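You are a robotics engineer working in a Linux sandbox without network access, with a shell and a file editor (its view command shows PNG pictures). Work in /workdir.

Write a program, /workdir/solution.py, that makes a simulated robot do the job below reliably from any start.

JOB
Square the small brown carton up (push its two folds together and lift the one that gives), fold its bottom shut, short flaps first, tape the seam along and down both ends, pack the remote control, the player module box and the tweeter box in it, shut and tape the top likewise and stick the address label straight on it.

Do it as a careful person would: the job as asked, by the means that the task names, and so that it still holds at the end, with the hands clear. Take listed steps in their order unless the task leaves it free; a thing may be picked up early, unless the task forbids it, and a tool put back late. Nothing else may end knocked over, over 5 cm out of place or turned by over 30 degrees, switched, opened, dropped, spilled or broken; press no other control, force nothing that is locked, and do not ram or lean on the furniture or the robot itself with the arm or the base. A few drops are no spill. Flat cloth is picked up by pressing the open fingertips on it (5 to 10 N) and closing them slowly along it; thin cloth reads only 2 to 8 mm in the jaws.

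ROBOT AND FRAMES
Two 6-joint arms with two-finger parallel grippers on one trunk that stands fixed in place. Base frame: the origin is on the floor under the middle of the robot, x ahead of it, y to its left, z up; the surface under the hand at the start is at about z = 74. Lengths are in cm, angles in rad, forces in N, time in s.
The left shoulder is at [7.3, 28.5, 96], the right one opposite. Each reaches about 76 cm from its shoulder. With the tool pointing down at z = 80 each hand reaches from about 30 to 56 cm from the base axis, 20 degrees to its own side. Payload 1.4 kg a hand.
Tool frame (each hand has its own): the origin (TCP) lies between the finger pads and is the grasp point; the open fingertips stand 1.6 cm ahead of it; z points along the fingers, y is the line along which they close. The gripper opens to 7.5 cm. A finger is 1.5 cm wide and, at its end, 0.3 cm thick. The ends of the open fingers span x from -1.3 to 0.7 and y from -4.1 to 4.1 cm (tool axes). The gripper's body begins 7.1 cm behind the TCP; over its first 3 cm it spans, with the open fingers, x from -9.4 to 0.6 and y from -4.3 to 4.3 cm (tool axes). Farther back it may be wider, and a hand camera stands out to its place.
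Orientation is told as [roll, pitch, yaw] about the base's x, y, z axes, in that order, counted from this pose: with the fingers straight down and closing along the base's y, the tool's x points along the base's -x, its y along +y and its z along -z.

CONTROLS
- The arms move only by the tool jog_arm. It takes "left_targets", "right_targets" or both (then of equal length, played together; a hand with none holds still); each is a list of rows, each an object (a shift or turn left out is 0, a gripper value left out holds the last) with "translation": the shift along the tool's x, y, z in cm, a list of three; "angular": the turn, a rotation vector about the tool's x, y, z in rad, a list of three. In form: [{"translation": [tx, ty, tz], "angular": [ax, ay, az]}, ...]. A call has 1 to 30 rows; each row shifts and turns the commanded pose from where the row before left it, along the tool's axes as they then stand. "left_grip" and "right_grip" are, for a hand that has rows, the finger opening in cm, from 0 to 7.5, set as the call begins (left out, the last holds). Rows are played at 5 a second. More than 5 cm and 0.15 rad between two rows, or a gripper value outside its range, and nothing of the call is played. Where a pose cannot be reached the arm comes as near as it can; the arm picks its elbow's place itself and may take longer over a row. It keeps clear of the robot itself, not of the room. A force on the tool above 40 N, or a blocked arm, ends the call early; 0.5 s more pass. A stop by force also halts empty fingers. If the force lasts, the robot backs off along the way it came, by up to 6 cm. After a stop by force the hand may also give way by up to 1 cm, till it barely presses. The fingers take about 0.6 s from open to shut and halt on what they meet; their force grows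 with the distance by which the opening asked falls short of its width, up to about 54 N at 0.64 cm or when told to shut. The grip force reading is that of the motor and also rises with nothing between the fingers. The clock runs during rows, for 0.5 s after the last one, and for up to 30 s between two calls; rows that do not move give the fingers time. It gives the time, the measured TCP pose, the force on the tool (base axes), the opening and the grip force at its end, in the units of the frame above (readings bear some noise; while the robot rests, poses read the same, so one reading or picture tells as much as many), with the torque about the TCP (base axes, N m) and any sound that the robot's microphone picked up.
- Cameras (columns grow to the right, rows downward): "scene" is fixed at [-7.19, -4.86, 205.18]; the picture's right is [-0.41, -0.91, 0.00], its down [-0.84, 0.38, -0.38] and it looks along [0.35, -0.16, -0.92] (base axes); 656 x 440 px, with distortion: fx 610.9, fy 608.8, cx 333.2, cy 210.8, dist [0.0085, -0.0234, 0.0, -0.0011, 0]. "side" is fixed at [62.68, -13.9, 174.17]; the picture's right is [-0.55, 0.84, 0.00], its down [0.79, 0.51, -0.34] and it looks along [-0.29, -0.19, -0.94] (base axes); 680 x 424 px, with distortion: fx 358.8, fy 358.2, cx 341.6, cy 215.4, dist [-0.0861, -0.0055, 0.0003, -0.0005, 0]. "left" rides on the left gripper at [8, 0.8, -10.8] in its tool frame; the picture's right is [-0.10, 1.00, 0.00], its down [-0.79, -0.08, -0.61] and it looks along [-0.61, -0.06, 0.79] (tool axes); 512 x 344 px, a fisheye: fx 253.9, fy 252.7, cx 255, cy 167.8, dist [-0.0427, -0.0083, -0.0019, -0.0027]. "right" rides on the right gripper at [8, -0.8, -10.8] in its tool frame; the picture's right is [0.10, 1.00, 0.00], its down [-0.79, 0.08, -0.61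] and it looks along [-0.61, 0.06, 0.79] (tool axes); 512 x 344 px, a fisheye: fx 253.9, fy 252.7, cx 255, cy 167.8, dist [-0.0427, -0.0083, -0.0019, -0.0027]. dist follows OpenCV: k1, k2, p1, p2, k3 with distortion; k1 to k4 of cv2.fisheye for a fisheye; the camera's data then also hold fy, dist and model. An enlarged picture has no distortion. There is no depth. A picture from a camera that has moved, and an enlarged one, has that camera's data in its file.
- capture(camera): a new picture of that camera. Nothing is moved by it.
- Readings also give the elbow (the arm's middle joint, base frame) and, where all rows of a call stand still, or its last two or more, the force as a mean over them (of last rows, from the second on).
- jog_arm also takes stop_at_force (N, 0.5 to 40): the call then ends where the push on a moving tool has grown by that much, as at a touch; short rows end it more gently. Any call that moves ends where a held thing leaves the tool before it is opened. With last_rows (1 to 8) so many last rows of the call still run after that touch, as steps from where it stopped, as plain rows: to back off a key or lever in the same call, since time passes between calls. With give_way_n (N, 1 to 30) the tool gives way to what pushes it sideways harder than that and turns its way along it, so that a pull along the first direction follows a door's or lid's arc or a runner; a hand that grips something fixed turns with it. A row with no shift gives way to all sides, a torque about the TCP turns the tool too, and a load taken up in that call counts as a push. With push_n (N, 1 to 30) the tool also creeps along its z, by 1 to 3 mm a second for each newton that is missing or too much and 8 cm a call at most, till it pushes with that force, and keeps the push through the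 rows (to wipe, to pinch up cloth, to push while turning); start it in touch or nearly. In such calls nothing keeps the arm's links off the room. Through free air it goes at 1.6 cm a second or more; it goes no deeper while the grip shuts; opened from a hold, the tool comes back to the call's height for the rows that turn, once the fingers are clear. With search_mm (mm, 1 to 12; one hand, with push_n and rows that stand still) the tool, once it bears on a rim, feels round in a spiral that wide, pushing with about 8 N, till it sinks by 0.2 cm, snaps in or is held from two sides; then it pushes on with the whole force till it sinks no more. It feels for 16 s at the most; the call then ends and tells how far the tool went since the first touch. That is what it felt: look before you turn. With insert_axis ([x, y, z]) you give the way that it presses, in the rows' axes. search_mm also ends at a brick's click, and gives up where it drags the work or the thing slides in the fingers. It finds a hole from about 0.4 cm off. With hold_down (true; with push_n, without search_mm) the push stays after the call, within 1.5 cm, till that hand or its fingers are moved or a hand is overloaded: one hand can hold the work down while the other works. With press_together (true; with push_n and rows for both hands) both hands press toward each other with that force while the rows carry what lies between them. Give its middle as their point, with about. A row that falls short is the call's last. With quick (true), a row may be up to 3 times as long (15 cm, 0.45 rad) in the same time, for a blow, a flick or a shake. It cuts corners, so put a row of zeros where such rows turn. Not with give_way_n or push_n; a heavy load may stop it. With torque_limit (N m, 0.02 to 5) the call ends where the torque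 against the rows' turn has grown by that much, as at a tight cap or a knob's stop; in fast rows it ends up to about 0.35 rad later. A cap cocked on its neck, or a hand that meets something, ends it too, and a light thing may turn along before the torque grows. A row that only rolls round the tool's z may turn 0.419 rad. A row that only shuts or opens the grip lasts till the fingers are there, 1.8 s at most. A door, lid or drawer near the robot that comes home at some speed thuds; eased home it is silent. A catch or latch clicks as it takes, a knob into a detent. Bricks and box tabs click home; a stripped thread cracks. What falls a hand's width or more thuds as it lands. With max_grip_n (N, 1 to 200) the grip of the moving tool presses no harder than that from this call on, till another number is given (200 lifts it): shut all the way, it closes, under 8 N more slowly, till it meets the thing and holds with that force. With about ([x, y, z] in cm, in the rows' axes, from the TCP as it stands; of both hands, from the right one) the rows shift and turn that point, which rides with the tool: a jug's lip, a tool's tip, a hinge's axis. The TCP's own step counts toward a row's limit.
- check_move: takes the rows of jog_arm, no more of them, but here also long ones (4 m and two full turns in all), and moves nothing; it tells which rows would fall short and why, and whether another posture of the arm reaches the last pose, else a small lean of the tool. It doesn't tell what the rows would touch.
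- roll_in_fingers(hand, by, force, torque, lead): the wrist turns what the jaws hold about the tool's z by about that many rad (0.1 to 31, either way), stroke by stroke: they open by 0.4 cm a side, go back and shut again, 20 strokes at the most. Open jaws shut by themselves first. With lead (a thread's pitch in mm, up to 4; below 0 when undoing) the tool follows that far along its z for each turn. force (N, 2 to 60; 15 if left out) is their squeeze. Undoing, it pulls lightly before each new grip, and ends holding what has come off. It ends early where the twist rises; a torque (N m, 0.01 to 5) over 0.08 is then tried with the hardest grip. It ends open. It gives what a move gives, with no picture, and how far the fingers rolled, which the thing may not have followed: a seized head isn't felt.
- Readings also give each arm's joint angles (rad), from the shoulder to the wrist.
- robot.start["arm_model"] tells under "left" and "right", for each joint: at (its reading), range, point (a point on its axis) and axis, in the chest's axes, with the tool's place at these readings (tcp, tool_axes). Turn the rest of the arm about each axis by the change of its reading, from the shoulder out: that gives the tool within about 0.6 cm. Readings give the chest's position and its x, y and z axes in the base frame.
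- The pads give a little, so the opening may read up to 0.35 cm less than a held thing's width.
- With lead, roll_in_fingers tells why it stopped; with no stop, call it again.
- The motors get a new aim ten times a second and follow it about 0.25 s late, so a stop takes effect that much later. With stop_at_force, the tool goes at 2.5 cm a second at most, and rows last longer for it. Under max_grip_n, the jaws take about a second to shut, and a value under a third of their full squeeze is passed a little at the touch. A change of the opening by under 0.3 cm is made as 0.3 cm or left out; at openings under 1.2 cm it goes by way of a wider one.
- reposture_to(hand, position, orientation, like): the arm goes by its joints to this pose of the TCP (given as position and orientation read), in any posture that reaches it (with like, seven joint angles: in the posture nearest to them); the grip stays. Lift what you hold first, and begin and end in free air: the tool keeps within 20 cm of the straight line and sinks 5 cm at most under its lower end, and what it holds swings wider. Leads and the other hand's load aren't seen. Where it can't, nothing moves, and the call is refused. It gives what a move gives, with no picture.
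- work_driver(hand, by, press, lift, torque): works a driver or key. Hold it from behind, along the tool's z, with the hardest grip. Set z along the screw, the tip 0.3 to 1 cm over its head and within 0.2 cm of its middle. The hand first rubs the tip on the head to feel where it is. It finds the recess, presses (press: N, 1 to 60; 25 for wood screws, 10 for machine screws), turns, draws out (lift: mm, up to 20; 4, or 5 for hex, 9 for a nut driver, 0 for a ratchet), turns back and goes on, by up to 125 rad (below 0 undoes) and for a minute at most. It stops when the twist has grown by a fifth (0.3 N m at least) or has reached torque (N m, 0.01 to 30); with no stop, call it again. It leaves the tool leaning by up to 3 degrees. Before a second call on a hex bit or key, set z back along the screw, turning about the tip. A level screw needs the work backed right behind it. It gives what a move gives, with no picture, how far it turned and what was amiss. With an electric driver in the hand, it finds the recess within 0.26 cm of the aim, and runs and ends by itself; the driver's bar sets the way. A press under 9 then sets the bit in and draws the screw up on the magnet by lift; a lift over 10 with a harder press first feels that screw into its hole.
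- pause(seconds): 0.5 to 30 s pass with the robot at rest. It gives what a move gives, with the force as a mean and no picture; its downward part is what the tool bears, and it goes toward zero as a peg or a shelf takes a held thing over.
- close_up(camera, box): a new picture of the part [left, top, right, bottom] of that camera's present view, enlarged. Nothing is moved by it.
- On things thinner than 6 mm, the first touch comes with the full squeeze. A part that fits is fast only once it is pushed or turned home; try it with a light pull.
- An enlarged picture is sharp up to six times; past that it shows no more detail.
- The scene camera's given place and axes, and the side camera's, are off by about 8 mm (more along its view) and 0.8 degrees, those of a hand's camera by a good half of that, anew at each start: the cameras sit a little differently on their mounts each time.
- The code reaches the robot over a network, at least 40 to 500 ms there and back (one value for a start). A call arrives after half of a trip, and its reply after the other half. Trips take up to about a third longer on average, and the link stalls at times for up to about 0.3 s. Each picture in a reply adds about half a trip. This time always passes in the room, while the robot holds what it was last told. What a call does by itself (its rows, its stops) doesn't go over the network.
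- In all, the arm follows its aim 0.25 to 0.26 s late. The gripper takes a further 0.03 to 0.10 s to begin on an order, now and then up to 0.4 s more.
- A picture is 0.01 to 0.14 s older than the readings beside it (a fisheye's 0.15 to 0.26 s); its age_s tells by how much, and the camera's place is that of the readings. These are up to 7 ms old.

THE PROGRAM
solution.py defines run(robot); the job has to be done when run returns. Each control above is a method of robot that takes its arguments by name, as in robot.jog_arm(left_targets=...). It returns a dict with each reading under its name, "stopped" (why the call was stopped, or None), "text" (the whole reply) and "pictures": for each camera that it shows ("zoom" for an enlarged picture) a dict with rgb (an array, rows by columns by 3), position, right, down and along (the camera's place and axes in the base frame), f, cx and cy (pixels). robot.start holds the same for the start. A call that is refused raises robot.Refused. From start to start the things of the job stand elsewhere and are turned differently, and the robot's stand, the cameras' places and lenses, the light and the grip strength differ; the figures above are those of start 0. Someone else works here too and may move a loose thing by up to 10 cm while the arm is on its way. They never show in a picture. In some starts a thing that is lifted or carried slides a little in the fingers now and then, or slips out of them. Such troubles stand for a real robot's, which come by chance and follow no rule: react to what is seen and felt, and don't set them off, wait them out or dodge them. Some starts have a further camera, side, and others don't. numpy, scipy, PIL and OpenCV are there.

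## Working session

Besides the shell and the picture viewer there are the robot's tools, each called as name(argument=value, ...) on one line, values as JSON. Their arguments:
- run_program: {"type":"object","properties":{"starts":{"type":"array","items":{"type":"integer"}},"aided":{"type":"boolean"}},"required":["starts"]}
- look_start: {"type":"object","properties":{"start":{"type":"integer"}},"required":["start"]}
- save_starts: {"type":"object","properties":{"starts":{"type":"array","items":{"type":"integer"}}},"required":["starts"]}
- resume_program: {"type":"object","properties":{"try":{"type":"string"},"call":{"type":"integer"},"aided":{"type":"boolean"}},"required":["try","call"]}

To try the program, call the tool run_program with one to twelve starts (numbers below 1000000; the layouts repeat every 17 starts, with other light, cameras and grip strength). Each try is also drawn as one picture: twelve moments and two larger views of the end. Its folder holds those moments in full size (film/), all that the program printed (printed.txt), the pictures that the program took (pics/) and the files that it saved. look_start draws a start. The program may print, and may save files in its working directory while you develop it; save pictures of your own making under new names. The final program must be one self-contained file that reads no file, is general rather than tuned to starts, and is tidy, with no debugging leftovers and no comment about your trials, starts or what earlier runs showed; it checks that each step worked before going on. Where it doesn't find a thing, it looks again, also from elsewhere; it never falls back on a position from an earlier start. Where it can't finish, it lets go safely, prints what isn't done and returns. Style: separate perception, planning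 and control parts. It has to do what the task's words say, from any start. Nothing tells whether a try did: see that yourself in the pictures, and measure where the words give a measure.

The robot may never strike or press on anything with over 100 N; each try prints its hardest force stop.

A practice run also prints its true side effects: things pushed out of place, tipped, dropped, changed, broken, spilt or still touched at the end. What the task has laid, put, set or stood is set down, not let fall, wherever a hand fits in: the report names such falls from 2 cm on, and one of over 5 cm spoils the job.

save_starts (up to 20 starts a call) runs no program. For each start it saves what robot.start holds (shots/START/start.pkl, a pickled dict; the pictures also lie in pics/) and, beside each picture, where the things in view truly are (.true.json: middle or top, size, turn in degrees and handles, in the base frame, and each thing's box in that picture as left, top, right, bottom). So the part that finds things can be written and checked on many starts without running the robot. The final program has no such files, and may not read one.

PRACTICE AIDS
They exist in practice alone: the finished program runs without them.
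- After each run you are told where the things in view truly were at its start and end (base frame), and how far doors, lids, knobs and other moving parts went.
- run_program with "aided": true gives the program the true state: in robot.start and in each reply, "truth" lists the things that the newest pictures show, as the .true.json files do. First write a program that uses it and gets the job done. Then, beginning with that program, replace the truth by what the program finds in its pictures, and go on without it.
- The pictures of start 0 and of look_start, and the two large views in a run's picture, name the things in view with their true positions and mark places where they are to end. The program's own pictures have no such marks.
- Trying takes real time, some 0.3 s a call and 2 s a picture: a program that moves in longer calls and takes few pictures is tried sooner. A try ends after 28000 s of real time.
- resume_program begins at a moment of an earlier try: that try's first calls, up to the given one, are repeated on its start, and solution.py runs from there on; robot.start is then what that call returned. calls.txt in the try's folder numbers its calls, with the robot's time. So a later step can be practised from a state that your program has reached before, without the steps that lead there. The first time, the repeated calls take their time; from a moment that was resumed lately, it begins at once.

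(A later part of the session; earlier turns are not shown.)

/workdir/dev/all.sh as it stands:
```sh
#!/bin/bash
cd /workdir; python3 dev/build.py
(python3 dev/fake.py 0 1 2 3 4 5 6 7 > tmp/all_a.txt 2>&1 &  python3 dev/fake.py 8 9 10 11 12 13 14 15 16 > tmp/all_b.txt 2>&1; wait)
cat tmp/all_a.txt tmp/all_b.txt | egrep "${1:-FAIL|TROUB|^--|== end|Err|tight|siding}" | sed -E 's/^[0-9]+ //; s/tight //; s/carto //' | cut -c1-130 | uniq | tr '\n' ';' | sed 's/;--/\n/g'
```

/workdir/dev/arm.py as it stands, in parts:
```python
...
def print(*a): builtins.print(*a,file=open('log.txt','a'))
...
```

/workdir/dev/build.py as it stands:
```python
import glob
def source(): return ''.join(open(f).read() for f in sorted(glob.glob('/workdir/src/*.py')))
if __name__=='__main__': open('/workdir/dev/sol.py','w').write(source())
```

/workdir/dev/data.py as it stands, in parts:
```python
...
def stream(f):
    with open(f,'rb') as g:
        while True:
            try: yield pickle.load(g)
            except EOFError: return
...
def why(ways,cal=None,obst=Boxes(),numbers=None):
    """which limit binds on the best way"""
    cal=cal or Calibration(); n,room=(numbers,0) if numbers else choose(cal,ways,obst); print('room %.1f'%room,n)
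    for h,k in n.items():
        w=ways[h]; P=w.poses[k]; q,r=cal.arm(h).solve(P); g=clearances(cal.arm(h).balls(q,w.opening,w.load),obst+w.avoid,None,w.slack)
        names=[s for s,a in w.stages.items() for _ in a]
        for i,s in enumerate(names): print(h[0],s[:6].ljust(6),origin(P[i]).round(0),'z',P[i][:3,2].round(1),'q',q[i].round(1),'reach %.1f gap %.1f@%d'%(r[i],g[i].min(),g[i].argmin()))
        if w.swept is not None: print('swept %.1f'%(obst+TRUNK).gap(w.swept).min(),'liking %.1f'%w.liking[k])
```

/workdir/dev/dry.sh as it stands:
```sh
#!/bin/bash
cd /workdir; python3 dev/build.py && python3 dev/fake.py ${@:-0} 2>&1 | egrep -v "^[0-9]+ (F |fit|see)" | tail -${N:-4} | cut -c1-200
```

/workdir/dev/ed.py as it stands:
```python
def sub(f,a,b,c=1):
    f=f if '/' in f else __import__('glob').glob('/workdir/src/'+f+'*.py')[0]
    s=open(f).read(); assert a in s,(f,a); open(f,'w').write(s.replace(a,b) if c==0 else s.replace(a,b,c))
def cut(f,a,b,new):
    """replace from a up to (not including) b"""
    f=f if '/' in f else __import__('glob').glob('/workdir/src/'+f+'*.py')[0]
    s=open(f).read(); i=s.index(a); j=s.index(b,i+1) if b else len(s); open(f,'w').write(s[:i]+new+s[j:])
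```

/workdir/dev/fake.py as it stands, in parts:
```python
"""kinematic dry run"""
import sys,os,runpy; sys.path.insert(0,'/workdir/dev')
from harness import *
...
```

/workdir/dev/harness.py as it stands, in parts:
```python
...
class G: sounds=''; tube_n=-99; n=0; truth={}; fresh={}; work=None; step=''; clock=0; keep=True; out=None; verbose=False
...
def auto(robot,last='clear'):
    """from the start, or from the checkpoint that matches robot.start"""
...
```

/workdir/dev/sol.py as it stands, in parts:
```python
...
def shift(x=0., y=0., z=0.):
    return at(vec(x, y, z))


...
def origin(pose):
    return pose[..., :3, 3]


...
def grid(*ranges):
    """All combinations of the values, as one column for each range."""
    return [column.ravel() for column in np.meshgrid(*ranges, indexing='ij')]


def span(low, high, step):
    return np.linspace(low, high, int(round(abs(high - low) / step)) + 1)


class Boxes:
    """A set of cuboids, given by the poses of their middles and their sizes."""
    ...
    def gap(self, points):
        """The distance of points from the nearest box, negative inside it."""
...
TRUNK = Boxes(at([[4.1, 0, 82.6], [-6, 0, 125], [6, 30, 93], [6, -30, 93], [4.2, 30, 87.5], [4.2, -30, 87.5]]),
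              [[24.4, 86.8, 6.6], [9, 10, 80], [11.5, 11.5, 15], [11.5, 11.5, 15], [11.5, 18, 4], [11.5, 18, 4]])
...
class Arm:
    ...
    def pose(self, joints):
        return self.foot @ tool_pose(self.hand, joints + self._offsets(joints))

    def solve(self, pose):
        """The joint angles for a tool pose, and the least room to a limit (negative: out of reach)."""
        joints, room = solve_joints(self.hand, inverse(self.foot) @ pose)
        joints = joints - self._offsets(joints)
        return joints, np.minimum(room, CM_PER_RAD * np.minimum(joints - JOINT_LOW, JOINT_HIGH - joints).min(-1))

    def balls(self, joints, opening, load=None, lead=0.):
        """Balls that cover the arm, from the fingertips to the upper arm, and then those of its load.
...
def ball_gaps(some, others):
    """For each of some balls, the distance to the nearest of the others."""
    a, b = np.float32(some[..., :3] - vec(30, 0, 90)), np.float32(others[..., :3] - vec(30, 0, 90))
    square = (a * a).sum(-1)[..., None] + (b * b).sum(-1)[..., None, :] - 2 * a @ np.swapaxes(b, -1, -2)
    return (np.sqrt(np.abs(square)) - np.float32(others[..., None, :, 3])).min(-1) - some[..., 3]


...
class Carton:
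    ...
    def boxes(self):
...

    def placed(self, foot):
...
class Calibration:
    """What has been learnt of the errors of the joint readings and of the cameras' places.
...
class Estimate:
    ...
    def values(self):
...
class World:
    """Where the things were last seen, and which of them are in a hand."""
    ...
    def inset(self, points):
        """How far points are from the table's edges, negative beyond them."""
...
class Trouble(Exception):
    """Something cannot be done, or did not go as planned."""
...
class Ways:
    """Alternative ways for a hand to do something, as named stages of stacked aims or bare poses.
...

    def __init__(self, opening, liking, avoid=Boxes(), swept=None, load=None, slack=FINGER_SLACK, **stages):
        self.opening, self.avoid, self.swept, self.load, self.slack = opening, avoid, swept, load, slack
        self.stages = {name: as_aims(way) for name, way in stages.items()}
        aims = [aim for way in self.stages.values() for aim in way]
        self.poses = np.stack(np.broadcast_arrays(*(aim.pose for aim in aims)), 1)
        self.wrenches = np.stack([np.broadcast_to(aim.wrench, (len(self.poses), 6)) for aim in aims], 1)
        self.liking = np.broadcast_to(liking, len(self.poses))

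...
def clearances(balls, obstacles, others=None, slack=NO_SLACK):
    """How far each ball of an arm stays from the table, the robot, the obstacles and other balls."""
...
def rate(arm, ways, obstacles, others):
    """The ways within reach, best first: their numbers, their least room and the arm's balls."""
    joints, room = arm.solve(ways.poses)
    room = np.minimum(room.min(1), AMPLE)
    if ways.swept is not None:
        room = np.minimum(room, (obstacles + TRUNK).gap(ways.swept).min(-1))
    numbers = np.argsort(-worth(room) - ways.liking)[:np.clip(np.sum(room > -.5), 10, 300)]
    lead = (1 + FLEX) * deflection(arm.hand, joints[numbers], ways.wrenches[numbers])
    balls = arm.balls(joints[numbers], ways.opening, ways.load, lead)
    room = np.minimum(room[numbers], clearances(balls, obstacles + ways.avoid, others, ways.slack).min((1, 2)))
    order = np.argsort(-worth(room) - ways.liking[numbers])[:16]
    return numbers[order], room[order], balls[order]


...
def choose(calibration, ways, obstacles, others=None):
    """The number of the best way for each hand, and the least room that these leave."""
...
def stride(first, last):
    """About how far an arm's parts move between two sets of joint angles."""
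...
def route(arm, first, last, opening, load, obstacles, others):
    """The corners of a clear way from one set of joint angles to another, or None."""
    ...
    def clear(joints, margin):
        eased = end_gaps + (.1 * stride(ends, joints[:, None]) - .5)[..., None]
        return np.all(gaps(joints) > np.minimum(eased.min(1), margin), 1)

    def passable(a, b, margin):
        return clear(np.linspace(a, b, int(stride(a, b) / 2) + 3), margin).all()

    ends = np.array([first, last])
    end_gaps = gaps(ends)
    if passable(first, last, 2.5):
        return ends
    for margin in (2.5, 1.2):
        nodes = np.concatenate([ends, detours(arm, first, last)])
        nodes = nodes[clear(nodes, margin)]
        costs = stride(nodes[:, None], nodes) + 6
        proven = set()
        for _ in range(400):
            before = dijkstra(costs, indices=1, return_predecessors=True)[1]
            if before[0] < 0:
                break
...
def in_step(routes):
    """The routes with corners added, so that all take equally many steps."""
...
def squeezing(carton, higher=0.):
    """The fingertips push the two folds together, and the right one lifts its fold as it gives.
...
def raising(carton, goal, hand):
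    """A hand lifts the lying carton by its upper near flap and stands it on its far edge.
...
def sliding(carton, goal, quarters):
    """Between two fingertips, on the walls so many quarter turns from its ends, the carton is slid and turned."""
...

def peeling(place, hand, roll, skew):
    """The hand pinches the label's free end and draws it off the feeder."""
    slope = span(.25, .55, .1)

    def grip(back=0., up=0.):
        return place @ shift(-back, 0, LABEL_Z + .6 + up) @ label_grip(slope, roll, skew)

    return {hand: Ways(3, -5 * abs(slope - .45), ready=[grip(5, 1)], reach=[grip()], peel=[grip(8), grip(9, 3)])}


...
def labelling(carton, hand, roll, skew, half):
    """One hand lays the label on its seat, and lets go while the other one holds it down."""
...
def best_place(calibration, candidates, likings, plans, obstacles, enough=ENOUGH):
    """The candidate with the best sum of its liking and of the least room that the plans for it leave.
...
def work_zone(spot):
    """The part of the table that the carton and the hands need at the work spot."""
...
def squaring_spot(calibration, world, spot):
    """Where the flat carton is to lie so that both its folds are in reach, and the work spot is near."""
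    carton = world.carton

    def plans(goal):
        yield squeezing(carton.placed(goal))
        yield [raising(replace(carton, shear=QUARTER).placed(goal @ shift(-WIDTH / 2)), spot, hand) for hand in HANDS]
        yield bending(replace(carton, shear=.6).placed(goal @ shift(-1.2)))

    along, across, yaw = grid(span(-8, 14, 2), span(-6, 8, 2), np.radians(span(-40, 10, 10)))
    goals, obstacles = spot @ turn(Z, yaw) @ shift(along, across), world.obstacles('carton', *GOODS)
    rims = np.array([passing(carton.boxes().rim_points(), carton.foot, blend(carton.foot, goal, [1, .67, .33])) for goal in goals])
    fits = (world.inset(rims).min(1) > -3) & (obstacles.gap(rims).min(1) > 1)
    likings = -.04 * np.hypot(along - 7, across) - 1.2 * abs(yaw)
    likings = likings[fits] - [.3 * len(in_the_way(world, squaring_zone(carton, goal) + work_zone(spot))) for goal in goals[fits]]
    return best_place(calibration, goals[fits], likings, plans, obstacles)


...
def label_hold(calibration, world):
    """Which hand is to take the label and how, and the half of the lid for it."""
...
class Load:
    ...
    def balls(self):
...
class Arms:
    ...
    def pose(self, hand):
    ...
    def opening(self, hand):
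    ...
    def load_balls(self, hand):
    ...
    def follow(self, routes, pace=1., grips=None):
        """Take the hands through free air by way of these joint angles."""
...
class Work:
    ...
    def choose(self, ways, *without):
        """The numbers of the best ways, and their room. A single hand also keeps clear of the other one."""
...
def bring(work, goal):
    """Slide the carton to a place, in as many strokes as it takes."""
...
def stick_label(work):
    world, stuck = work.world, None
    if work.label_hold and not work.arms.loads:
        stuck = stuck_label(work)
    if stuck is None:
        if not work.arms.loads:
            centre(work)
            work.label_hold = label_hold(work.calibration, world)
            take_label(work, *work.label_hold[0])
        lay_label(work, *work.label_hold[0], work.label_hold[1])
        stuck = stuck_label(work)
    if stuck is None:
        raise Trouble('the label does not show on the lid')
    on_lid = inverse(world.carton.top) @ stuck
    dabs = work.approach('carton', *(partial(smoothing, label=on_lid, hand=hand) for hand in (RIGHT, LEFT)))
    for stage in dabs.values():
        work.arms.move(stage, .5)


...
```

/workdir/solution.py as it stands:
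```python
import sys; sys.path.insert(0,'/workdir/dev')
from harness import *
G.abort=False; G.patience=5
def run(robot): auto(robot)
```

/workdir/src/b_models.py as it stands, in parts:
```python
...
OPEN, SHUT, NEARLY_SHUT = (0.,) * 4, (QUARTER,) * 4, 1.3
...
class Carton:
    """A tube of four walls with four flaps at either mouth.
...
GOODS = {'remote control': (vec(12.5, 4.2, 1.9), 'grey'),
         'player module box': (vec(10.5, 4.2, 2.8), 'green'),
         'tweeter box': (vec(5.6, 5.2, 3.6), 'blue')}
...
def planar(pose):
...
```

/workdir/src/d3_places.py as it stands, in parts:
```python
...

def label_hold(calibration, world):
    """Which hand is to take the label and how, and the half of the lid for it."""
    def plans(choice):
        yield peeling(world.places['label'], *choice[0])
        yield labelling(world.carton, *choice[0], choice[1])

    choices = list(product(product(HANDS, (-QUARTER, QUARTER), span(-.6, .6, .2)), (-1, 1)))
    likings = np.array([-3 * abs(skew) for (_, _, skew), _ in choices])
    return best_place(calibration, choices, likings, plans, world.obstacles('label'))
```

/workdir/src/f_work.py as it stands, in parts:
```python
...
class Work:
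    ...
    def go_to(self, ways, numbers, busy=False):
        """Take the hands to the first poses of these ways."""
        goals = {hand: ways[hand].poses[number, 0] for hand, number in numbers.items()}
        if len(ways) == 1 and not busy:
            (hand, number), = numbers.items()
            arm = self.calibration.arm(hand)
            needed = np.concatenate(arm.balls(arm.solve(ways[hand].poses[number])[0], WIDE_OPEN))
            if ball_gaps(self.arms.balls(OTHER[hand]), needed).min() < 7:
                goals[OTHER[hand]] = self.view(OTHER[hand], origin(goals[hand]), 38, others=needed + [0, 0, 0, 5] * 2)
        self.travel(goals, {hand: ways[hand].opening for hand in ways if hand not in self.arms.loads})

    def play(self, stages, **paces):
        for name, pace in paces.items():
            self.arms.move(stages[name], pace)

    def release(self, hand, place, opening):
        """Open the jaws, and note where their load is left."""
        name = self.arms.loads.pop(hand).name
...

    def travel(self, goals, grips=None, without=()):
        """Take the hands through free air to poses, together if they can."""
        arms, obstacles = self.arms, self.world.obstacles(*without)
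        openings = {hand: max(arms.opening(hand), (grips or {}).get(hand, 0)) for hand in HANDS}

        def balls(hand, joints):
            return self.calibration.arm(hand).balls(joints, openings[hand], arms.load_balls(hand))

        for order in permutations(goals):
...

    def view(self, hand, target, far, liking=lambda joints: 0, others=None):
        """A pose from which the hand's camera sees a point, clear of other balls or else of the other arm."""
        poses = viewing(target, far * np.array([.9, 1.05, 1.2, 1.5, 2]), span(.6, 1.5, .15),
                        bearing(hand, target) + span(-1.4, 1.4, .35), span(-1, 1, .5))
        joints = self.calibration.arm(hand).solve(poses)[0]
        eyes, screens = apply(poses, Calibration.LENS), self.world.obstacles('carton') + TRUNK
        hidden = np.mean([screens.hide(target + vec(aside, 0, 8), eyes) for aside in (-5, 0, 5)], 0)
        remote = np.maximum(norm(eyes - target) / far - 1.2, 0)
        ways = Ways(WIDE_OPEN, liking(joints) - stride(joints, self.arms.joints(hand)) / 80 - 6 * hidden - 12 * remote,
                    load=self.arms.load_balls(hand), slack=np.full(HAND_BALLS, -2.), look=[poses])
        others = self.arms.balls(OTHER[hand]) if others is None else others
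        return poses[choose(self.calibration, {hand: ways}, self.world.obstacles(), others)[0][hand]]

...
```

```bash
cd /workdir && python3 - <<'EOF'
import sys; sys.path.insert(0,'/workdir/dev')
from ed import *
sub('d3','''    """Where the flat carton is to lie so that both its folds are in reach, and the work spot is near."""
    carton = world.carton

    def plans(goal):
        yield squeezing(carton.placed(goal))
        yield [raising(replace(carton, shear=QUARTER).placed(goal @ shift(-WIDTH / 2)), spot, hand) for hand in HANDS]
''','''    """Where the flat carton is to lie so that both its folds are in reach; if possible, to be raised from there."""
    carton = world.carton

    def plans(choice):
        near, goal = choice
        tube = replace(carton, shear=QUARTER).placed(goal @ shift(-WIDTH / 2))
        yield squeezing(carton.placed(goal))
        yield [raising(tube, spot, hand) for hand in HANDS] if near else sliding(tube, tube.foot @ shift(5), 0)
''')
sub('d3',"grid(span(-8, 14, 2), span(-6, 8, 2), np.radians(span(-40, 10, 10)))","grid(span(-14, 14, 2), span(-6, 8, 2), np.radians(span(-40, 10, 10)))")
sub('d3',"""+ work_zone(spot))) for goal in goals[fits]]
    return best_place(calibration, goals[fits], likings, plans, obstacles)""","""+ work_zone(spot))) for goal in goals[fits]]
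    return best_place(calibration, list(product((True, False), goals[fits])), np.r_[likings, likings - 3], plans, obstacles)[1]""")
EOF
(N=300 dev/dry.sh 15 | egrep "FAIL|TROUB|tight|end|siding" | uniq | head -20) & (python3 dev/fake.py 5 | egrep "FAIL|TROUB|tight|end|siding" | uniq | head -12 | cut -c1-200 > tmp/o5.txt); wait; cat tmp/o5.txt
```

```text
0 siding play r [30 -4] [54 -33] 0s
8 siding twee l [42 -5] [42 12] 0s
16 siding remo r [37 -14] [66 -30] 0s
41 tight up1 carto slide 0.16
45 tight up1 carto settle -0.10
45 TROUBLE there is no clear way for the hands stand_up:2602 raise_up:2576 ap:35 approach:2243 go_to:2262 travel:2302
49 tight up1 carto settle -0.10
177 siding remo r [66 -30] [35 -2] 0s
223 tight pack3 tweet lower 0.40
310 tight about2 carto slide -0.09
361 == end t=936 cpu=67
0 siding play l [47 18] [51 21] 0s
8 siding twee l [52 7] [60 12] 0s
16 siding remo r [48 -2] [24 -39] 1s
190 siding play l [51 21] [25 -18] 0s
194 TROUBLE there is no clear way for the hands pack:2829 set_aside:2486 put_down:2475 go_to:2260 travel:2300
202 siding play l [51 21] [25 -18] 0s
206 TROUBLE there is no clear way for the hands pack:2829 set_aside:2486 put_down:2475 go_to:2260 travel:2300
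214 siding play l [51 21] [25 -18] 0s
218 TROUBLE there is no clear way for the hands pack:2829 set_aside:2486 put_down:2475 go_to:2260 travel:2300
226 siding play l [51 21] [25 -18] 0s
230 TROUBLE there is no clear way for the hands pack:2829 set_aside:2486 put_down:2475 go_to:2260 travel:2300
238 siding play l [51 21] [25 -18] 0s
```

```bash
cd /workdir && cat > tmp/rt.py <<'EOF'
import sys; sys.path.insert(0,'/workdir/dev')
import harness,sol,pickle,runpy
from harness import *
_r=sol.route; F=[]
def r(*a):
    x=_r(*a)
    if x is None:
        arm,first,last,op,load,ob,oth=a
        g=clearances(arm.balls(np.array([first,last]),op,load),ob,oth); g2=clearances(arm.balls(np.array([first,last]),op,load),ob,None)
        print('NOROUTE',G.step,arm.hand,first.round(1),last.round(1),g.min(1),g.argmin(1),g2.min(1),'alone',_r(arm,first,last,op,load,ob,None) is not None)
        pickle.dump(a,open('/workdir/tmp/noroute.pkl','ab'))
        F.append(1)
        if len(F)>3: raise SystemExit
    return x
sol.route=r
sys.argv=['fake']+sys.argv[1:]
runpy.run_path('/workdir/dev/fake.py',run_name='__main__')
EOF
rm -f tmp/noroute.pkl; (python3 tmp/rt.py 5 | egrep "NOROUTE|TROUB" | cut -c1-200 ) & (python3 tmp/rt.py 15 | egrep "NOROUTE|TROUB" | cut -c1-200 > tmp/o.txt); wait; cat tmp/o.txt
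```

```text
NOROUTE seal1 left [-0.3  0.1  2.2  0.2  1.2  0.2] [-0.9  0.2  1.8  0.5  0.2 -0.3] [ 2. -5.] [ 1 18] [2.  1.8] alone True
NOROUTE pack1 right [-0.2  0.3  2.3  0.8  0.2 -0.7] [ 0.5  0.4  1.6  1.1 -0.3  1.9] [  2.3 -12.7] [43 25] [2.3 2.6] alone True
NOROUTE pack2 left [-0.2  0.7  1.4  0.7 -0.  -0.2] [-1.2  1.   0.9  1.   0.1  0.4] [5.1 2.7] [14 24] [5.1 2.7] alone True
194 TROUBLE there is no clear way for the hands pack:2831 set_aside:2488 put_down:2477 go_to:2262 travel:2302
NOROUTE pack2 left [-0.2  0.7  1.4  0.7 -0.  -0.2] [-1.2  1.   0.9  1.   0.1  0.4] [4.9 2.7] [14 24] [4.9 2.7] alone True
NOROUTE room right [-0.   0.   1.9  1.2 -0.  -0. ] [0.8 0.5 1.8 0.8 0.  0.1] [  7.7 -20.6] [39 32] [7.7 5.4] alone True
NOROUTE up1 right [-0.3  0.1  2.4  0.6 -0.5  0.4] [ 0.7 -0.8  2.   1.5  0.   0. ] [-1.6  3.5] [19 39] [-1.6  3.5] alone False
NOROUTE up1 right [-0.3  0.1  2.4  0.6 -0.5  0.4] [ 0.7 -0.8  2.   1.5  0.   0. ] [-1.6  3.5] [19 39] [-1.6  3.5] alone False
45 TROUBLE there is no clear way for the hands stand_up:2602 raise_up:2576 ap:35 approach:2243 go_to:2262 travel:2302
NOROUTE pack1 right [-0.1  1.   1.   0.6 -0.6 -1. ] [1.  0.7 1.5 1.1 0.7 1.6] [4.8 3.8] [30 32] [4.8 4.5] alone True
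```

```bash
cd /workdir && python3 - <<'EOF'
import sys; sys.path.insert(0,'/workdir/dev')
from ed import *
sub('d1',"eased = end_gaps + (.1 * stride(ends, joints[:, None]) - .5)[..., None]","eased = end_gaps + (min(.1, margin / 12) * stride(ends, joints[:, None]) - .5)[..., None]")
sub('d1',"for margin in (2.5, 1.2):","for margin in (2.5, 1.2, .5):")
cut('f_',"        goals = {hand: ways[hand].poses[number, 0] for hand, number in numbers.items()}","    def play(",'''        goals = {hand: ways[hand].poses[number, 0] for hand, number in numbers.items()}
        grips = {hand: ways[hand].opening for hand in ways if hand not in self.arms.loads}
        if len(ways) == 1 and not busy:
            (hand, number), = numbers.items()
            arm = self.calibration.arm(hand)
            joints = arm.solve(ways[hand].poses[number])[0]
            for coming in (joints[:1], np.linspace(self.arms.joints(hand), joints[0], 6)):
                needed = np.concatenate(arm.balls(np.vstack([coming, joints]), WIDE_OPEN))
                if ball_gaps(self.arms.balls(OTHER[hand]), needed).min() < 6 + len(coming):
                    goals[OTHER[hand]] = self.view(OTHER[hand], origin(goals[hand]), 38, others=needed + [0, 0, 0, 4 + len(coming)] * 2)
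                if self.routes(goals, grips):
                    break
        self.travel(goals, grips)

''')
cut('f_',"    def travel(self","    def view(self",'''    def routes(self, goals, grips):
        """Clear routes of the hands to poses: one move for both if they can go together, else one for each, or none."""
        arms, obstacles = self.arms, self.world.obstacles()
        openings = {hand: max(arms.opening(hand), grips.get(hand, 0)) for hand in HANDS}

        def balls(hand, joints):
            return self.calibration.arm(hand).balls(joints, openings[hand], arms.load_balls(hand))

        for order in permutations(goals):
            routes = {}
            for hand in order:
                arm, other = self.calibration.arm(hand), OTHER[hand]
                others = balls(other, routes[other][-1] if other in routes else arms.joints(other))
                goal = np.clip(arm.solve(goals[hand])[0], JOINT_LOW, JOINT_HIGH)
                routes[hand] = route(arm, arms.joints(hand), goal, openings[hand], arms.load_balls(hand), obstacles, others)
                if routes[hand] is None:
                    break
            else:
                break
        else:
            return []
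        if len(routes) == 2:
            together = in_step(routes)
            gaps = ball_gaps(*(balls(hand, np.linspace(way[:-1], way[1:], 20)) for hand, way in together.items())).min(-1)
            if gaps.min() > min(3, gaps[0, 0] - .3, gaps[-1, -1] - .3):
                return [{hand: way[1:] for hand, way in together.items()}]
        return [{hand: way[1:]} for hand, way in routes.items()]

    def travel(self, goals, grips=None):
        """Take the hands through free air to poses."""
        grips = grips or {}
        moves = self.routes(goals, grips)
        if not moves:
            raise Trouble('there is no clear way for the hands')
        for ways in moves:
            self.arms.follow(ways, .55 if self.arms.loads.keys() & ways else 1., {hand: grips[hand] for hand in grips.keys() & ways})

''')
EOF
grep -n "without=" src/*.py; sed -n '/def go_to/,/def play/p' src/f_work.py | tail -5; time dev/all.sh "FAIL|TROUB|^--|== end|Err|tight"
```

```text
                if self.routes(goals, grips):
                    break
        self.travel(goals, grips)

    def play(self, stages, **paces):
-- 0;== end t=978 cpu=27
 1;== end t=888 cpu=55
 2;seal1 tape slide -0.00;== end t=905 cpu=83
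 3;== end t=951 cpu=107
 4;== end t=916 cpu=128
 5;== end t=947 cpu=186
 6;== end t=952 cpu=210
 7;TROUBLE there is no clear way for the hands seal:2807 true_up:2627 ap:35 approach:2243 go_to:2267 travel:2320;== end t=936 cpu=264
 8;== end t=890 cpu=34
 9;== end t=885 cpu=68
 10;== end t=963 cpu=98
 11;== end t=927 cpu=127
 12;== end t=890 cpu=156
 13;seal1 leave -0.46;seal2 leave -0.46;seal3 leave -0.46;seal4 leave -0.46;== end t=911 cpu=181
 14;label label reach -1.34;== end t=961 cpu=201
 15;up1 slide 0.16;up1 settle -0.10;TROUBLE there is no clear way for the hands stand_up:2613 raise_up:2587 ap:35 approach:2243 go_to:2267 travel:2320;up1 settle -0.10;pack3 tweet lower 0.40;about2 slide -0.09;== end t=936 cpu=278
 16;== end t=994 cpu=315;
real	5m15.952s
user	9m30.899s
sys	0m8.094s
```

```bash
cd /workdir && sed -i 's/len(F)>3/len(F)>5/' tmp/rt.py; (python3 tmp/rt.py 7 | egrep "NOROUTE|TROUB" | cut -c1-200 ) & (cat > tmp/w2.py <<'EOF'
import sys,pickle; sys.path.insert(0,'/workdir/dev')
from data import *
W=pickle.load(open('/workdir/tmp/worlds.pkl','rb'))
w=World(); w.__dict__.update(W[14].__dict__); cal=Calibration()
print({k:np.round(np.array(planar(v))*[1,1,57.3]) for k,v in w.places.items()})
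for n in GOODS: del w.places[n]
w.carton=Carton(42,-16,-1.57,True,flaps=SHUT+SHUT)
c=label_hold(cal,w); print(c)
why(peeling(w.places['label'],*c[0]),cal,w.obstacles('label'))
EOF
python3 tmp/w2.py > tmp/o.txt); wait; cat tmp/o.txt; grep -n "LABEL\b\|LABEL_Z\|LABEL_HOLD\|FEEDER" src/b_models.py
```

```text
NOROUTE seal1 right [-0.2  0.2  2.3  0.6 -0.5  0.4] [ 0.1 -0.2  1.8  1.2  0.   0.1] [-1.6  3. ] [24  0] [-1.6  3. ] alone False
NOROUTE seal1 right [-0.2  0.2  2.3  0.6 -0.5  0.4] [ 0.1 -0.2  1.8  1.2  0.   0.1] [-1.6  3. ] [24  0] [-1.6  3. ] alone False
44 TROUBLE there is no clear way for the hands seal:2807 true_up:2627 ap:35 approach:2243 go_to:2267 travel:2320
NOROUTE pack1 left [-0.8  0.6  1.5  0.1  0.5  0.7] [-0.9 -0.1  1.5  1.2  0.1  0.8] [-7.   7.6] [ 7 39] [4.3 7.6] alone True
NOROUTE pack1 left [-0.8  0.6  1.5  0.1  0.5  0.7] [-0.9 -0.1  1.5  1.2  0.1  0.8] [-7.   7.6] [ 7 39] [4.3 7.6] alone True
NOROUTE pack2 right [ 0.   0.1  1.9  1.2 -0.4  1.5] [ 0.7  1.   1.1  1.3 -0.2  0.7] [  5.9 -11.3] [ 1 28] [5.9 1.8] alone True
NOROUTE pack2 right [ 0.   0.1  1.9  1.2 -0.4  1.5] [ 0.7  1.   1.1  1.3 -0.2  0.7] [  5.9 -11.3] [ 1 28] [5.9 1.8] alone True
{'leaflet': array([  45.,  -49., -130.]), 'tape gun': array([  7., -57., -50.]), 'label': array([ 68., -22., -18.]), 'remote control': array([ 45.,  -6., 168.]), 'player module box': array([53.,  7., 43.]), 'tweeter box': array([ 56., -20.,  43.])}
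(('left', -1.5707963267948966, np.float64(-0.2)), -1)
room -1.3 {'left': np.int64(2)}
l ready  [ 58. -20.  83.] z [ 0.8 -0.4 -0.4] q [-0.7  1.2  1.  -0.2 -0.2 -1.7] reach 3.8 gap 0.4@24
l reach  [ 63. -21.  82.] z [ 0.8 -0.4 -0.4] q [-0.7  1.6  0.2  0.1 -0.2 -1.7] reach -0.9 gap 1.5@30
l peel   [ 56. -19.  82.] z [ 0.8 -0.4 -0.4] q [-0.8  1.1  1.2 -0.4 -0.2 -1.7] reach 4.5 gap -1.3@24
l peel   [ 55. -18.  85.] z [ 0.8 -0.4 -0.4] q [-0.8  1.   1.3 -0.4 -0.2 -1.7] reach 4.4 gap 0.3@24
267:LABEL, LABEL_Z, LABEL_HOLD = vec(10, 6.2, .04), 7.5, 4.6
268:FEEDER, FEEDER_AHEAD = vec(11.8, 12, 7.45), 3.25
293:        return standing(foot @ shift(FEEDER_AHEAD), FEEDER) + standing(foot @ shift(z=LABEL_Z), LABEL)
```

```bash
cd /workdir && python3 - <<'EOF'
import sys; sys.path.insert(0,'/workdir/dev')
from ed import *
cut('f_',"        for order in permutations(goals):","    def travel(self",'''        def routed(hand, others):
            arm = self.calibration.arm(hand)
            goal = np.clip(arm.solve(goals[hand])[0], JOINT_LOW, JOINT_HIGH)
            return route(arm, arms.joints(hand), goal, openings[hand], arms.load_balls(hand), obstacles, balls(OTHER[hand], others))

        for first in goals:
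            second = OTHER[first]
            routes = {first: routed(first, arms.joints(second))}
            if routes[first] is not None and second in goals:
                routes[second] = routed(second, routes[first][-1])
            if any(way is None for way in routes.values()):
                continue
            if second in goals:
                together = in_step(routes)
                gaps = ball_gaps(*(balls(hand, np.linspace(way[:-1], way[1:], 20)) for hand, way in together.items())).min(-1)
                if gaps.min() > min(3, gaps[0, 0] - .3, gaps[-1, -1] - .3):
                    return [{hand: way[1:] for hand, way in together.items()}]
                if ball_gaps(balls(first, routes[first][-1]), balls(second, routes[second][0])).min() < min(2, gaps[-1, -1] - .3):
                    continue
            return [{hand: way[1:]} for hand, way in routes.items()]
        return []

''')
sub('f_',"""            joints = arm.solve(ways[hand].poses[number])[0]
            for coming in (joints[:1], np.linspace(self.arms.joints(hand), joints[0], 6)):
                needed = np.concatenate(arm.balls(np.vstack([coming, joints]), WIDE_OPEN))
""","""            joints, swept = arm.solve(ways[hand].poses[number])[0], np.tile(np.pad(ways[hand].swept[::7], [(0, 0), (0, 1)]), 2)
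            for coming in (joints[:1], np.linspace(self.arms.joints(hand), joints[0], 6)):
                needed = np.vstack([*arm.balls(np.vstack([coming, joints]), WIDE_OPEN), swept])
""")
sub('d1',"avoid=Boxes(), swept=None, load=None","avoid=Boxes(), swept=np.zeros((0, 3)), load=None")
sub('d1',"""    if ways.swept is not None:
        room = np.minimum(room, (obstacles + TRUNK).gap(ways.swept).min(-1))
""","")
sub('d1',"room = np.minimum(room.min(1), AMPLE)","room = np.minimum(room.min(1), (obstacles + TRUNK).gap(ways.swept).min(initial=AMPLE))")
sub('d2',"def peeling(place, hand, roll, skew):","def peeling(place, hand, roll, skew, avoid=Boxes()):")
sub('d2',"Ways(3, -5 * abs(slope - .45), ready","Ways(3, -5 * abs(slope - .45), avoid, ready")
cut('d3',"def label_hold(",None,'''def label_hold(calibration, world):
    """Where the carton is to stand, which hand is to take the label and how, and the half of the lid for it."""
    carton = world.carton

    def plans(choice):
        spot, grip, half = choice
        yield peeling(world.places['label'], *grip, carton.placed(spot).boxes())
        yield labelling(carton.placed(spot), *grip, half)

    spots = [carton.foot] + [spot for spot in carton.foot @ shift([0, -9, 9, -9, 9], [-7, 0, 0, -6, -6])
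                             if world.inset(origin(spot)) > 12
                             and choose(calibration, sliding(carton, spot, 0), world.obstacles('carton'))[1] > 1]
    choices = list(product(spots, product(HANDS, (-QUARTER, QUARTER), span(-.6, .6, .2)), (-1, 1)))
    likings = np.array([-3 * abs(skew) - 2 * (spot is not spots[0]) for spot, (_, _, skew), _ in choices])
    return best_place(calibration, choices, likings, plans, world.obstacles('label', 'carton'))
''')
sub('g5',"""            work.label_hold = label_hold(work.calibration, world)
""","""            spot, *work.label_hold = label_hold(work.calibration, world)
            bring(work, spot)
""")
EOF
cat dev/ed.py; grep -n "permutations" src/*.py; grep -n "swept" src/*.py | grep -v "swept=swept" | cut -c1-160; tail -20 src/d3_places.py | head -5
```

```text
def sub(f,a,b,c=1):
    f=f if '/' in f else __import__('glob').glob('/workdir/src/'+f+'*.py')[0]
    s=open(f).read(); assert a in s,(f,a); open(f,'w').write(s.replace(a,b) if c==0 else s.replace(a,b,c))
def cut(f,a,b,new):
    """replace from a up to (not including) b"""
    f=f if '/' in f else __import__('glob').glob('/workdir/src/'+f+'*.py')[0]
    s=open(f).read(); i=s.index(a); j=s.index(b,i+1) if b else len(s); open(f,'w').write(s[:i]+new+s[j:])
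src/a_geometry.py:17:from itertools import permutations, product
src/d1_planning.py:38:    The swept points are those that this thing passes through.
src/d1_planning.py:41:    def __init__(self, opening, liking, avoid=Boxes(), swept=np.zeros((0, 3)), load=None, slack=FINGER_SLACK, **stages):
src/d1_planning.py:42:        self.opening, self.avoid, self.swept, self.load, self.slack = opening, avoid, swept, load, slack
src/d1_planning.py:97:    room = np.minimum(room.min(1), (obstacles + TRUNK).gap(ways.swept).min(initial=AMPLE))
src/d2_plans.py:125:                       swept=passing(carton.boxes().rim_points(), carton.middle, middles), ready=[ready], reach=[first],
src/d2_plans.py:144:    swept = passing(carton.boxes().rim_points(), carton.middle, middles[1:])
src/d2_plans.py:166:    swept = passing(carton.boxes().rim_points(), carton.foot, feet[1:])
src/d2_plans.py:354:    swept = passing(bulk(GUN, place).rim_points() * [1, 1, 0] + TABLE_Z * Z, place, feet[1:])
src/f_work.py:64:            joints, swept = arm.solve(ways[hand].poses[number])[0], np.tile(np.pad(ways[hand].swept[::7], [(0, 0), (0, 1)]), 2)
src/f_work.py:66:                needed = np.vstack([*arm.balls(np.vstack([coming, joints]), WIDE_OPEN), swept])
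    fits = np.minimum((obstacles + zone + TRUNK).gap(rims), world.inset(rims)).min(1) > 1
    likings = -.04 * np.hypot(x, y) - .4 * abs(yaw) - .5 * (np.hypot(x, y) + abs(yaw) > 0)
    return best_place(calibration, goals[fits], likings[fits], plans, obstacles)
```

```bash
cd /workdir && sed -i 's/from itertools import permutations, product/from itertools import product/' src/a_geometry.py && sed -i 's/if w.swept is not None:/if len(w.swept):/' dev/data.py && time dev/all.sh "FAIL|TROUB|^--|== end|Err|tight"
```

```text
-- 0;== end t=982 cpu=28
 1;== end t=889 cpu=56
 2;seal1 tape slide -0.00;== end t=909 cpu=86
 3;== end t=953 cpu=112
 4;== end t=915 cpu=137
 5;== end t=951 cpu=203
 6;== end t=959 cpu=231
 7;TROUBLE there is no clear way for the hands stand_up:2619 raise_up:2593 ap:35 approach:2247 go_to:2271 travel:2326;== end t=944 cpu=300
 8;== end t=892 cpu=36
 9;== end t=888 cpu=69
 10;== end t=966 cpu=102
 11;== end t=930 cpu=136
 12;== end t=890 cpu=169
 13;seal1 leave -0.46;seal2 leave -0.46;seal3 leave -0.46;seal4 leave -0.46;== end t=910 cpu=199
 14;== end t=969 cpu=231
 15;up1 slide 0.16;up1 settle -0.10;TROUBLE there is no clear way for the hands stand_up:2619 raise_up:2593 ap:35 approach:2247 go_to:2271 travel:2326;up1 settle -0.10;pack3 tweet lower 0.40;about2 slide -0.09;== end t=944 cpu=315
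 16;== end t=993 cpu=355;
real	5m58.243s
user	10m45.645s
sys	0m9.946s
```

```bash
cd /workdir && sed -i 's/len(F)>5/len(F)>4/' tmp/rt.py; (python3 tmp/rt.py 7 | egrep "NOROUTE|TROUB" | cut -c1-200 ) & (python3 tmp/rt.py 15 | egrep "NOROUTE|TROUB" | cut -c1-200 > tmp/o.txt); wait; cat tmp/o.txt
```

```text
NOROUTE up1 right [-0.2  0.2  2.3  0.6 -0.5  0.4] [ 1.6 -0.7  2.1  1.5  0.5  1. ] [-1.5  4.9] [ 8 39] [-1.5  4.9] alone False
NOROUTE up1 right [-0.2  0.2  2.3  0.6 -0.5  0.4] [ 1.6 -0.7  2.1  1.5  0.5  1. ] [-1.5  4.9] [ 8 39] [-1.5  4.9] alone False
NOROUTE up1 right [-0.2  0.2  2.3  0.6 -0.5  0.4] [ 1.6 -0.7  2.1  1.5  0.5  1. ] [-1.5  4.9] [ 8 39] [-1.5  4.9] alone False
NOROUTE up1 right [-0.2  0.2  2.3  0.6 -0.5  0.4] [ 1.6 -0.7  2.1  1.5  0.5  1. ] [-1.5  4.9] [ 8 39] [-1.5  4.9] alone False
NOROUTE up1 right [-0.2  0.2  2.3  0.6 -0.5  0.4] [ 1.6 -0.7  2.1  1.5  0.5  1. ] [-1.5  4.9] [ 8 39] [-1.5  4.9] alone False
NOROUTE room right [-0.   0.   1.9  1.2 -0.  -0. ] [0.8 0.5 1.8 0.8 0.  0.1] [  7.7 -20.6] [39 32] [7.7 5.4] alone True
NOROUTE room right [-0.   0.   1.9  1.2 -0.  -0. ] [0.8 0.5 1.8 0.8 0.  0.1] [  7.7 -20.6] [39 32] [7.7 5.4] alone True
NOROUTE up1 right [-0.3  0.1  2.4  0.6 -0.5  0.4] [ 0.7 -0.8  2.   1.5  0.   0. ] [-1.6  3.5] [19 39] [-1.6  3.5] alone False
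NOROUTE up1 right [-0.3  0.1  2.4  0.6 -0.5  0.4] [ 0.7 -0.8  2.   1.5  0.   0. ] [-1.6  3.5] [19 39] [-1.6  3.5] alone False
NOROUTE up1 right [-0.3  0.1  2.4  0.6 -0.5  0.4] [ 0.7 -0.8  2.   1.5  0.   0. ] [-1.6  3.5] [19 39] [-1.6  3.5] alone False
```

```bash
cd /workdir && cat > tmp/w3.py <<'EOF'
import sys,pickle; sys.path.insert(0,'/workdir/dev')
from data import *
seen=set()
for a in stream('/workdir/tmp/noroute.pkl') if 0 else []: pass
f=open('/workdir/tmp/noroute.pkl','rb')
while 1:
    try: arm,first,last,op,load,ob,oth=pickle.load(f)
    except Exception: break
    B=arm.balls(first,op,load); g=clearances(B,ob,None)
    k=tuple(first.round(2))+(g.argmin(),)
    if g.min()>0 or k in seen: continue
    seen.add(k); i=g.argmin(); d=[Boxes(P,s).gap(B[i,:3])-B[i,3] for P,s in zip(ob.poses,ob.sizes)]; j=np.argmin(d)
    print(i,op,B[i].round(1),origin(arm.pose(first)).round(1),'obst',j,round(float(d[j]),1),origin(ob.poses[j]).round(),ob.sizes[j],'trunk',TRUNK.gap(B[i,:3])-B[i,3])
EOF
python3 tmp/w3.py
```

```text
19 0.0 [ 28.3 -34.4  88.8   1.7  28.2 -34.4  88.8   1.7] [ 27.7 -26.2  83.9] obst 4 -1.6 [ 33. -29.  89.] [20.    0.36  9.64] trunk 10.603993225097657
24 3.5 [ 31.5 -27.8  91.9   1.7  31.5 -27.8  91.9   1.7] [ 29.8 -25.7  83.8] obst 7 -1.6 [ 36. -28.  94.] [13.5   0.36  7.  ] trunk 14.68228988647461
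8 0.0 [ 30.5 -27.4  88.6   1.3  30.5 -27.3  88.5   1.3] [ 29.8 -25.7  83.8] obst 4 -1.5 [ 33. -21.  89.] [20.    0.36  9.64] trunk 13.118136596679687
```

```bash
cd /workdir && cat > solution.py <<'EOF'
import sys; sys.path.insert(0,'/workdir/dev')
from harness import *
G.abort=False; G.patience=6
def run(robot): auto(robot)
EOF
df -h /workdir | tail -1
```

```text
/dev/vda        252G   10G   72G  13% /
```

run_program(starts=[0,2,3,5,7,8,9,13,14,15], aided=true)

```text
start 0: the program ran to its end; ended at 723 s after 593 calls; force stops 0; side effects: none; picture: runs/069_start0/film.png
truly, at the start (base frame, cm): small brown carton middle [29.0, -20.1, 74.2], turned -108.0 degrees; remote control middle [52.7, -26.6, 74.9], turned 166.0 degrees; small brown carton inside top [25.0, -18.8, 81.3], turned -108.0 degrees; player module box middle [52.0, -10.0, 75.4], turned 14.0 degrees; tweeter box middle [40.9, -7.2, 75.8], turned -176.0 degrees; address label middle [69.0, -8.2, 81.5], turned -141.0 degrees; small brown carton back wall middle [24.6, -33.4, 75.1], turned to 178.0 degrees (shut 90.0, open 0.0); small brown carton back top flap middle [32.6, -36.0, 75.1], turned to 0.0 degrees (shut 90.0, open 0.0); small brown carton back bottom flap middle [16.6, -30.7, 75.1], turned to 0.0 degrees (shut 90.0, open 0.0); small brown carton left bottom flap middle [22.3, -14.7, 74.8], turned to 0.0 degrees (shut 90.0, open 0.0); small brown carton left wall middle [29.9, -17.2, 74.8], turned to 2.0 degrees (shut 90.0, open 0.0); small brown carton front top flap middle [36.9, -22.7, 74.2], turned to 0.0 degrees (shut 90.0, open 0.0); small brown carton front bottom flap middle [21.0, -17.5, 74.2], turned to 0.0 degrees (shut 90.0, open 0.0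); small brown carton left top flap middle [37.5, -19.7, 74.8], turned to 0.0 degrees (shut 90.0, open 0.0); red tape gun middle [14.3, -51.4, 76.9], turned -26.0 degrees; carton leaflet middle [56.1, -52.1, 87.3], turned -128.0 degrees
truly, at the end (base frame, cm): small brown carton middle [34.6, -15.8, 79.0], turned 90.0 degrees; remote control middle [42.7, -38.3, 74.9], turned 150.0 degrees; small brown carton inside top [41.7, -15.8, 74.8], turned 90.0 degrees; player module box middle [65.7, -23.7, 75.4], turned -31.0 degrees; tweeter box middle [53.7, 9.3, 75.8], turned 119.0 degrees; address label middle [69.0, -8.2, 81.5], turned -141.0 degrees; small brown carton left top flap middle [41.7, -25.9, 87.0], turned to 0.5 degrees (shut 90.0, open 0.0); carton leaflet middle [56.1, -52.1, 87.3], turned -128.0 degrees; small brown carton left wall middle [41.7, -25.9, 79.0], turned to 89.1 degrees (shut 90.0, open 0.0); small brown carton front top flap middle [34.6, -15.8, 87.4], turned to 0.8 degrees (shut 90.0, open 0.0); small brown carton back top flap middle [48.9, -15.7, 87.4], turned to 0.5 degrees (shut 90.0, open 0.0); small brown carton left bottom flap middle [41.7, -22.3, 74.6], turned to 89.9 degrees (shut 90.0, open 0.0); small brown carton back wall middle [48.9, -15.7, 79.0], turned to 90.9 degrees (shut 90.0, open 0.0); small brown carton right top flap middle [41.8, -5.5, 87.0], turned to -0.1 degrees (shut 90.0, open 0.0); small brown carton front bottom flap middle [38.1, -15.8, 74.2], turned to 90.3 degrees (shut 90.0, open 0.0); small brown carton back bottom flap middle [45.4, -15.6, 74.2], turned to 90.3 degrees (shut 90.0, open 0.0)
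truly, parts that move: small brown carton back wall turns from 90 (shut) to 0 (open) degrees: 178 at the start, 45 to 178 on the way, 90.9 at the end; small brown carton back top flap turns from 90 (shut) to 0 (open) degrees: 0 at the start, -11.5 to 12.5 on the way, 0.5 at the end; small brown carton back bottom flap turns from 90 (shut) to 0 (open) degrees: 0 at the start, -12.4 to 90.4 on the way, 90.3 at the end; small brown carton left bottom flap turns from 90 (shut) to 0 (open) degrees: 0 at the start, 0 to 124.3 on the way, 89.9 at the end; small brown carton left wall turns from 90 (shut) to 0 (open) degrees: 2 at the start, 2 to 135 on the way, 89.1 at the end; small brown carton front top flap turns from 90 (shut) to 0 (open) degrees: 0 at the start, -2.3 to 3 on the way, 0.8 at the end; small brown carton front bottom flap turns from 90 (shut) to 0 (open) degrees: 0 at the start, -0.3 to 90.3 on the way, 90.3 at the end; small brown carton left top flap turns from 90 (shut) to 0 (open) degrees: 0 at the start, 0 to 0.6 on the way, 0.5 at the end

start 2: the program ran to its end; ended at 485 s after 471 calls; force stops 0; side effects: none; picture: runs/069_start2/film.png
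truly, at the start (base frame, cm): small brown carton middle [25.4, 3.5, 74.2], turned -82.0 degrees; remote control middle [48.9, 15.4, 74.9], turned 88.0 degrees; small brown carton inside top [21.2, 2.8, 81.3], turned -82.0 degrees; player module box middle [38.6, 40.5, 75.4], turned 109.0 degrees; tweeter box middle [31.4, 21.9, 75.8], turned 38.0 degrees; address label middle [48.4, 37.5, 81.5], turned -86.0 degrees; small brown carton left wall middle [25.0, 6.4, 74.8], turned to 2.0 degrees (shut 90.0, open 0.0); small brown carton left top flap middle [32.9, 7.6, 74.8], turned to 0.0 degrees (shut 90.0, open 0.0); small brown carton front top flap middle [33.7, 4.7, 74.2], turned to 0.0 degrees (shut 90.0, open 0.0); small brown carton left bottom flap middle [17.1, 5.3, 74.8], turned to 0.0 degrees (shut 90.0, open 0.0); small brown carton front bottom flap middle [17.1, 2.2, 74.2], turned to 0.0 degrees (shut 90.0, open 0.0); small brown carton back wall middle [27.4, -10.4, 75.1], turned to 178.0 degrees (shut 90.0, open 0.0); small brown carton back top flap middle [35.7, -9.2, 75.1], turned to 0.0 degrees (shut 90.0, open 0.0); small brown carton back bottom flap middle [19.2, -11.6, 75.1], turned to 0.0 degrees (shut 90.0, open 0.0); label feeder middle [51.7, 37.7, 77.7], turned -86.0 degrees; red tape gun middle [35.4, -36.9, 76.9], turned 6.0 degrees
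truly, at the end (base frame, cm): small brown carton middle [32.3, -13.4, 85.9], turned -92.0 degrees; remote control middle [43.8, 27.1, 74.9], turned 91.0 degrees; small brown carton inside top [39.5, -13.6, 90.1], turned -92.0 degrees; player module box middle [38.6, 40.5, 75.4], turned 109.0 degrees; tweeter box middle [31.6, 24.9, 75.8], turned 34.0 degrees; address label middle [48.4, 37.5, 81.5], turned -86.0 degrees; small brown carton right wall middle [39.1, -24.1, 85.9], turned to 87.3 degrees (shut 90.0, open 0.0); small brown carton right bottom flap middle [39.4, -20.6, 90.4], turned to 88.7 degrees (shut 90.0, open 0.0); small brown carton front bottom flap middle [35.2, -13.5, 92.9], turned to 52.9 degrees (shut 90.0, open 0.0); small brown carton right top flap middle [39.1, -24.1, 77.9], turned to 1.4 degrees (shut 90.0, open 0.0); small brown carton front top flap middle [32.5, -13.4, 77.5], turned to 1.9 degrees (shut 90.0, open 0.0); small brown carton back bottom flap middle [43.8, -14.4, 92.9], turned to 52.9 degrees (shut 90.0, open 0.0); label feeder middle [51.7, 37.7, 77.7], turned -86.0 degrees; small brown carton back wall middle [46.7, -14.5, 85.9], turned to 92.7 degrees (shut 90.0, open 0.0); small brown carton left bottom flap middle [39.6, -7.3, 90.4], turned to 88.7 degrees (shut 90.0, open 0.0); red tape gun middle [47.5, -53.3, 78.9], turned 114.0 degrees
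truly, parts that move: small brown carton left wall turns from 90 (shut) to 0 (open) degrees: 2 at the start, 2 to 135 on the way, 87.3 at the end; small brown carton left top flap turns from 90 (shut) to 0 (open) degrees: 0 at the start, 0 to 1.3 on the way, 1.2 at the end; small brown carton front top flap turns from 90 (shut) to 0 (open) degrees: 0 at the start, -2.5 to 9.4 on the way, 1.9 at the end; small brown carton left bottom flap turns from 90 (shut) to 0 (open) degrees: 0 at the start, 0 to 126.4 on the way, 88.7 at the end; small brown carton front bottom flap turns from 90 (shut) to 0 (open) degrees: 0 at the start, -0.7 to 90.3 on the way, 52.9 at the end; small brown carton back wall turns from 90 (shut) to 0 (open) degrees: 178 at the start, 45 to 178 on the way, 92.7 at the end; small brown carton back top flap turns from 90 (shut) to 0 (open) degrees: 0 at the start, -3.8 to 3.7 on the way, 1.7 at the end; small brown carton back bottom flap turns from 90 (shut) to 0 (open) degrees: 0 at the start, -13.2 to 90.3 on the way, 52.9 at the end

start 3: the program ran to its end; ended at 698 s after 432 calls; force stops 0; side effects: none; picture: runs/069_start3/film.png
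truly, at the start (base frame, cm): small brown carton middle [31.3, -29.7, 74.2], turned -128.0 degrees; remote control middle [50.2, -2.2, 74.9], turned 154.0 degrees; small brown carton inside top [28.0, -27.2, 81.3], turned -128.0 degrees; player module box middle [51.5, -24.2, 75.4], turned -39.0 degrees; tweeter box middle [37.8, -10.9, 75.8], turned -35.0 degrees; address label middle [62.4, -16.9, 81.5], turned -120.0 degrees; small brown carton left wall middle [33.1, -27.3, 74.8], turned to 2.0 degrees (shut 90.0, open 0.0); small brown carton left top flap middle [39.5, -32.2, 74.8], turned to 0.0 degrees (shut 90.0, open 0.0); small brown carton front top flap middle [37.9, -34.8, 74.2], turned to 0.0 degrees (shut 90.0, open 0.0); small brown carton back wall middle [22.8, -40.8, 75.1], turned to 178.0 degrees (shut 90.0, open 0.0); small brown carton left bottom flap middle [26.8, -22.5, 74.8], turned to 0.0 degrees (shut 90.0, open 0.0); small brown carton front bottom flap middle [24.6, -24.6, 74.2], turned to 0.0 degrees (shut 90.0, open 0.0); small brown carton back top flap middle [29.4, -45.9, 75.1], turned to 0.0 degrees (shut 90.0, open 0.0); small brown carton back bottom flap middle [16.1, -35.7, 75.1], turned to 0.0 degrees (shut 90.0, open 0.0); carton leaflet middle [55.5, -58.3, 87.3], turned -134.0 degrees; label feeder middle [65.2, -18.5, 77.7], turned -120.0 degrees
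truly, at the end (base frame, cm): small brown carton middle [33.3, -22.4, 85.9], turned -102.0 degrees; remote control middle [50.2, -2.2, 74.9], turned 154.0 degrees; small brown carton inside top [40.4, -23.8, 90.1], turned -102.0 degrees; player module box middle [56.4, -3.4, 75.4], turned 60.0 degrees; tweeter box middle [42.1, 3.0, 75.8], turned -120.0 degrees; address label middle [62.4, -16.9, 81.5], turned -120.0 degrees; small brown carton left bottom flap middle [41.5, -17.6, 90.4], turned to 88.6 degrees (shut 90.0, open 0.0); small brown carton front bottom flap middle [36.1, -23.0, 92.9], turned to 52.9 degrees (shut 90.0, open 0.0); small brown carton left wall middle [42.4, -14.1, 85.9], turned to 87.6 degrees (shut 90.0, open 0.0); small brown carton right bottom flap middle [39.1, -30.6, 90.4], turned to 88.6 degrees (shut 90.0, open 0.0); small brown carton right wall middle [38.3, -34.1, 85.9], turned to 87.6 degrees (shut 90.0, open 0.0); small brown carton back bottom flap middle [44.5, -25.3, 92.8], turned to 52.9 degrees (shut 90.0, open 0.0); small brown carton left top flap middle [42.3, -14.1, 77.9], turned to -0.0 degrees (shut 90.0, open 0.0); small brown carton front top flap middle [33.3, -22.4, 77.5], turned to 0.1 degrees (shut 90.0, open 0.0); small brown carton back wall middle [47.3, -25.8, 85.8], turned to 92.4 degrees (shut 90.0, open 0.0); red tape gun middle [26.7, -56.0, 76.7], turned 51.0 degrees
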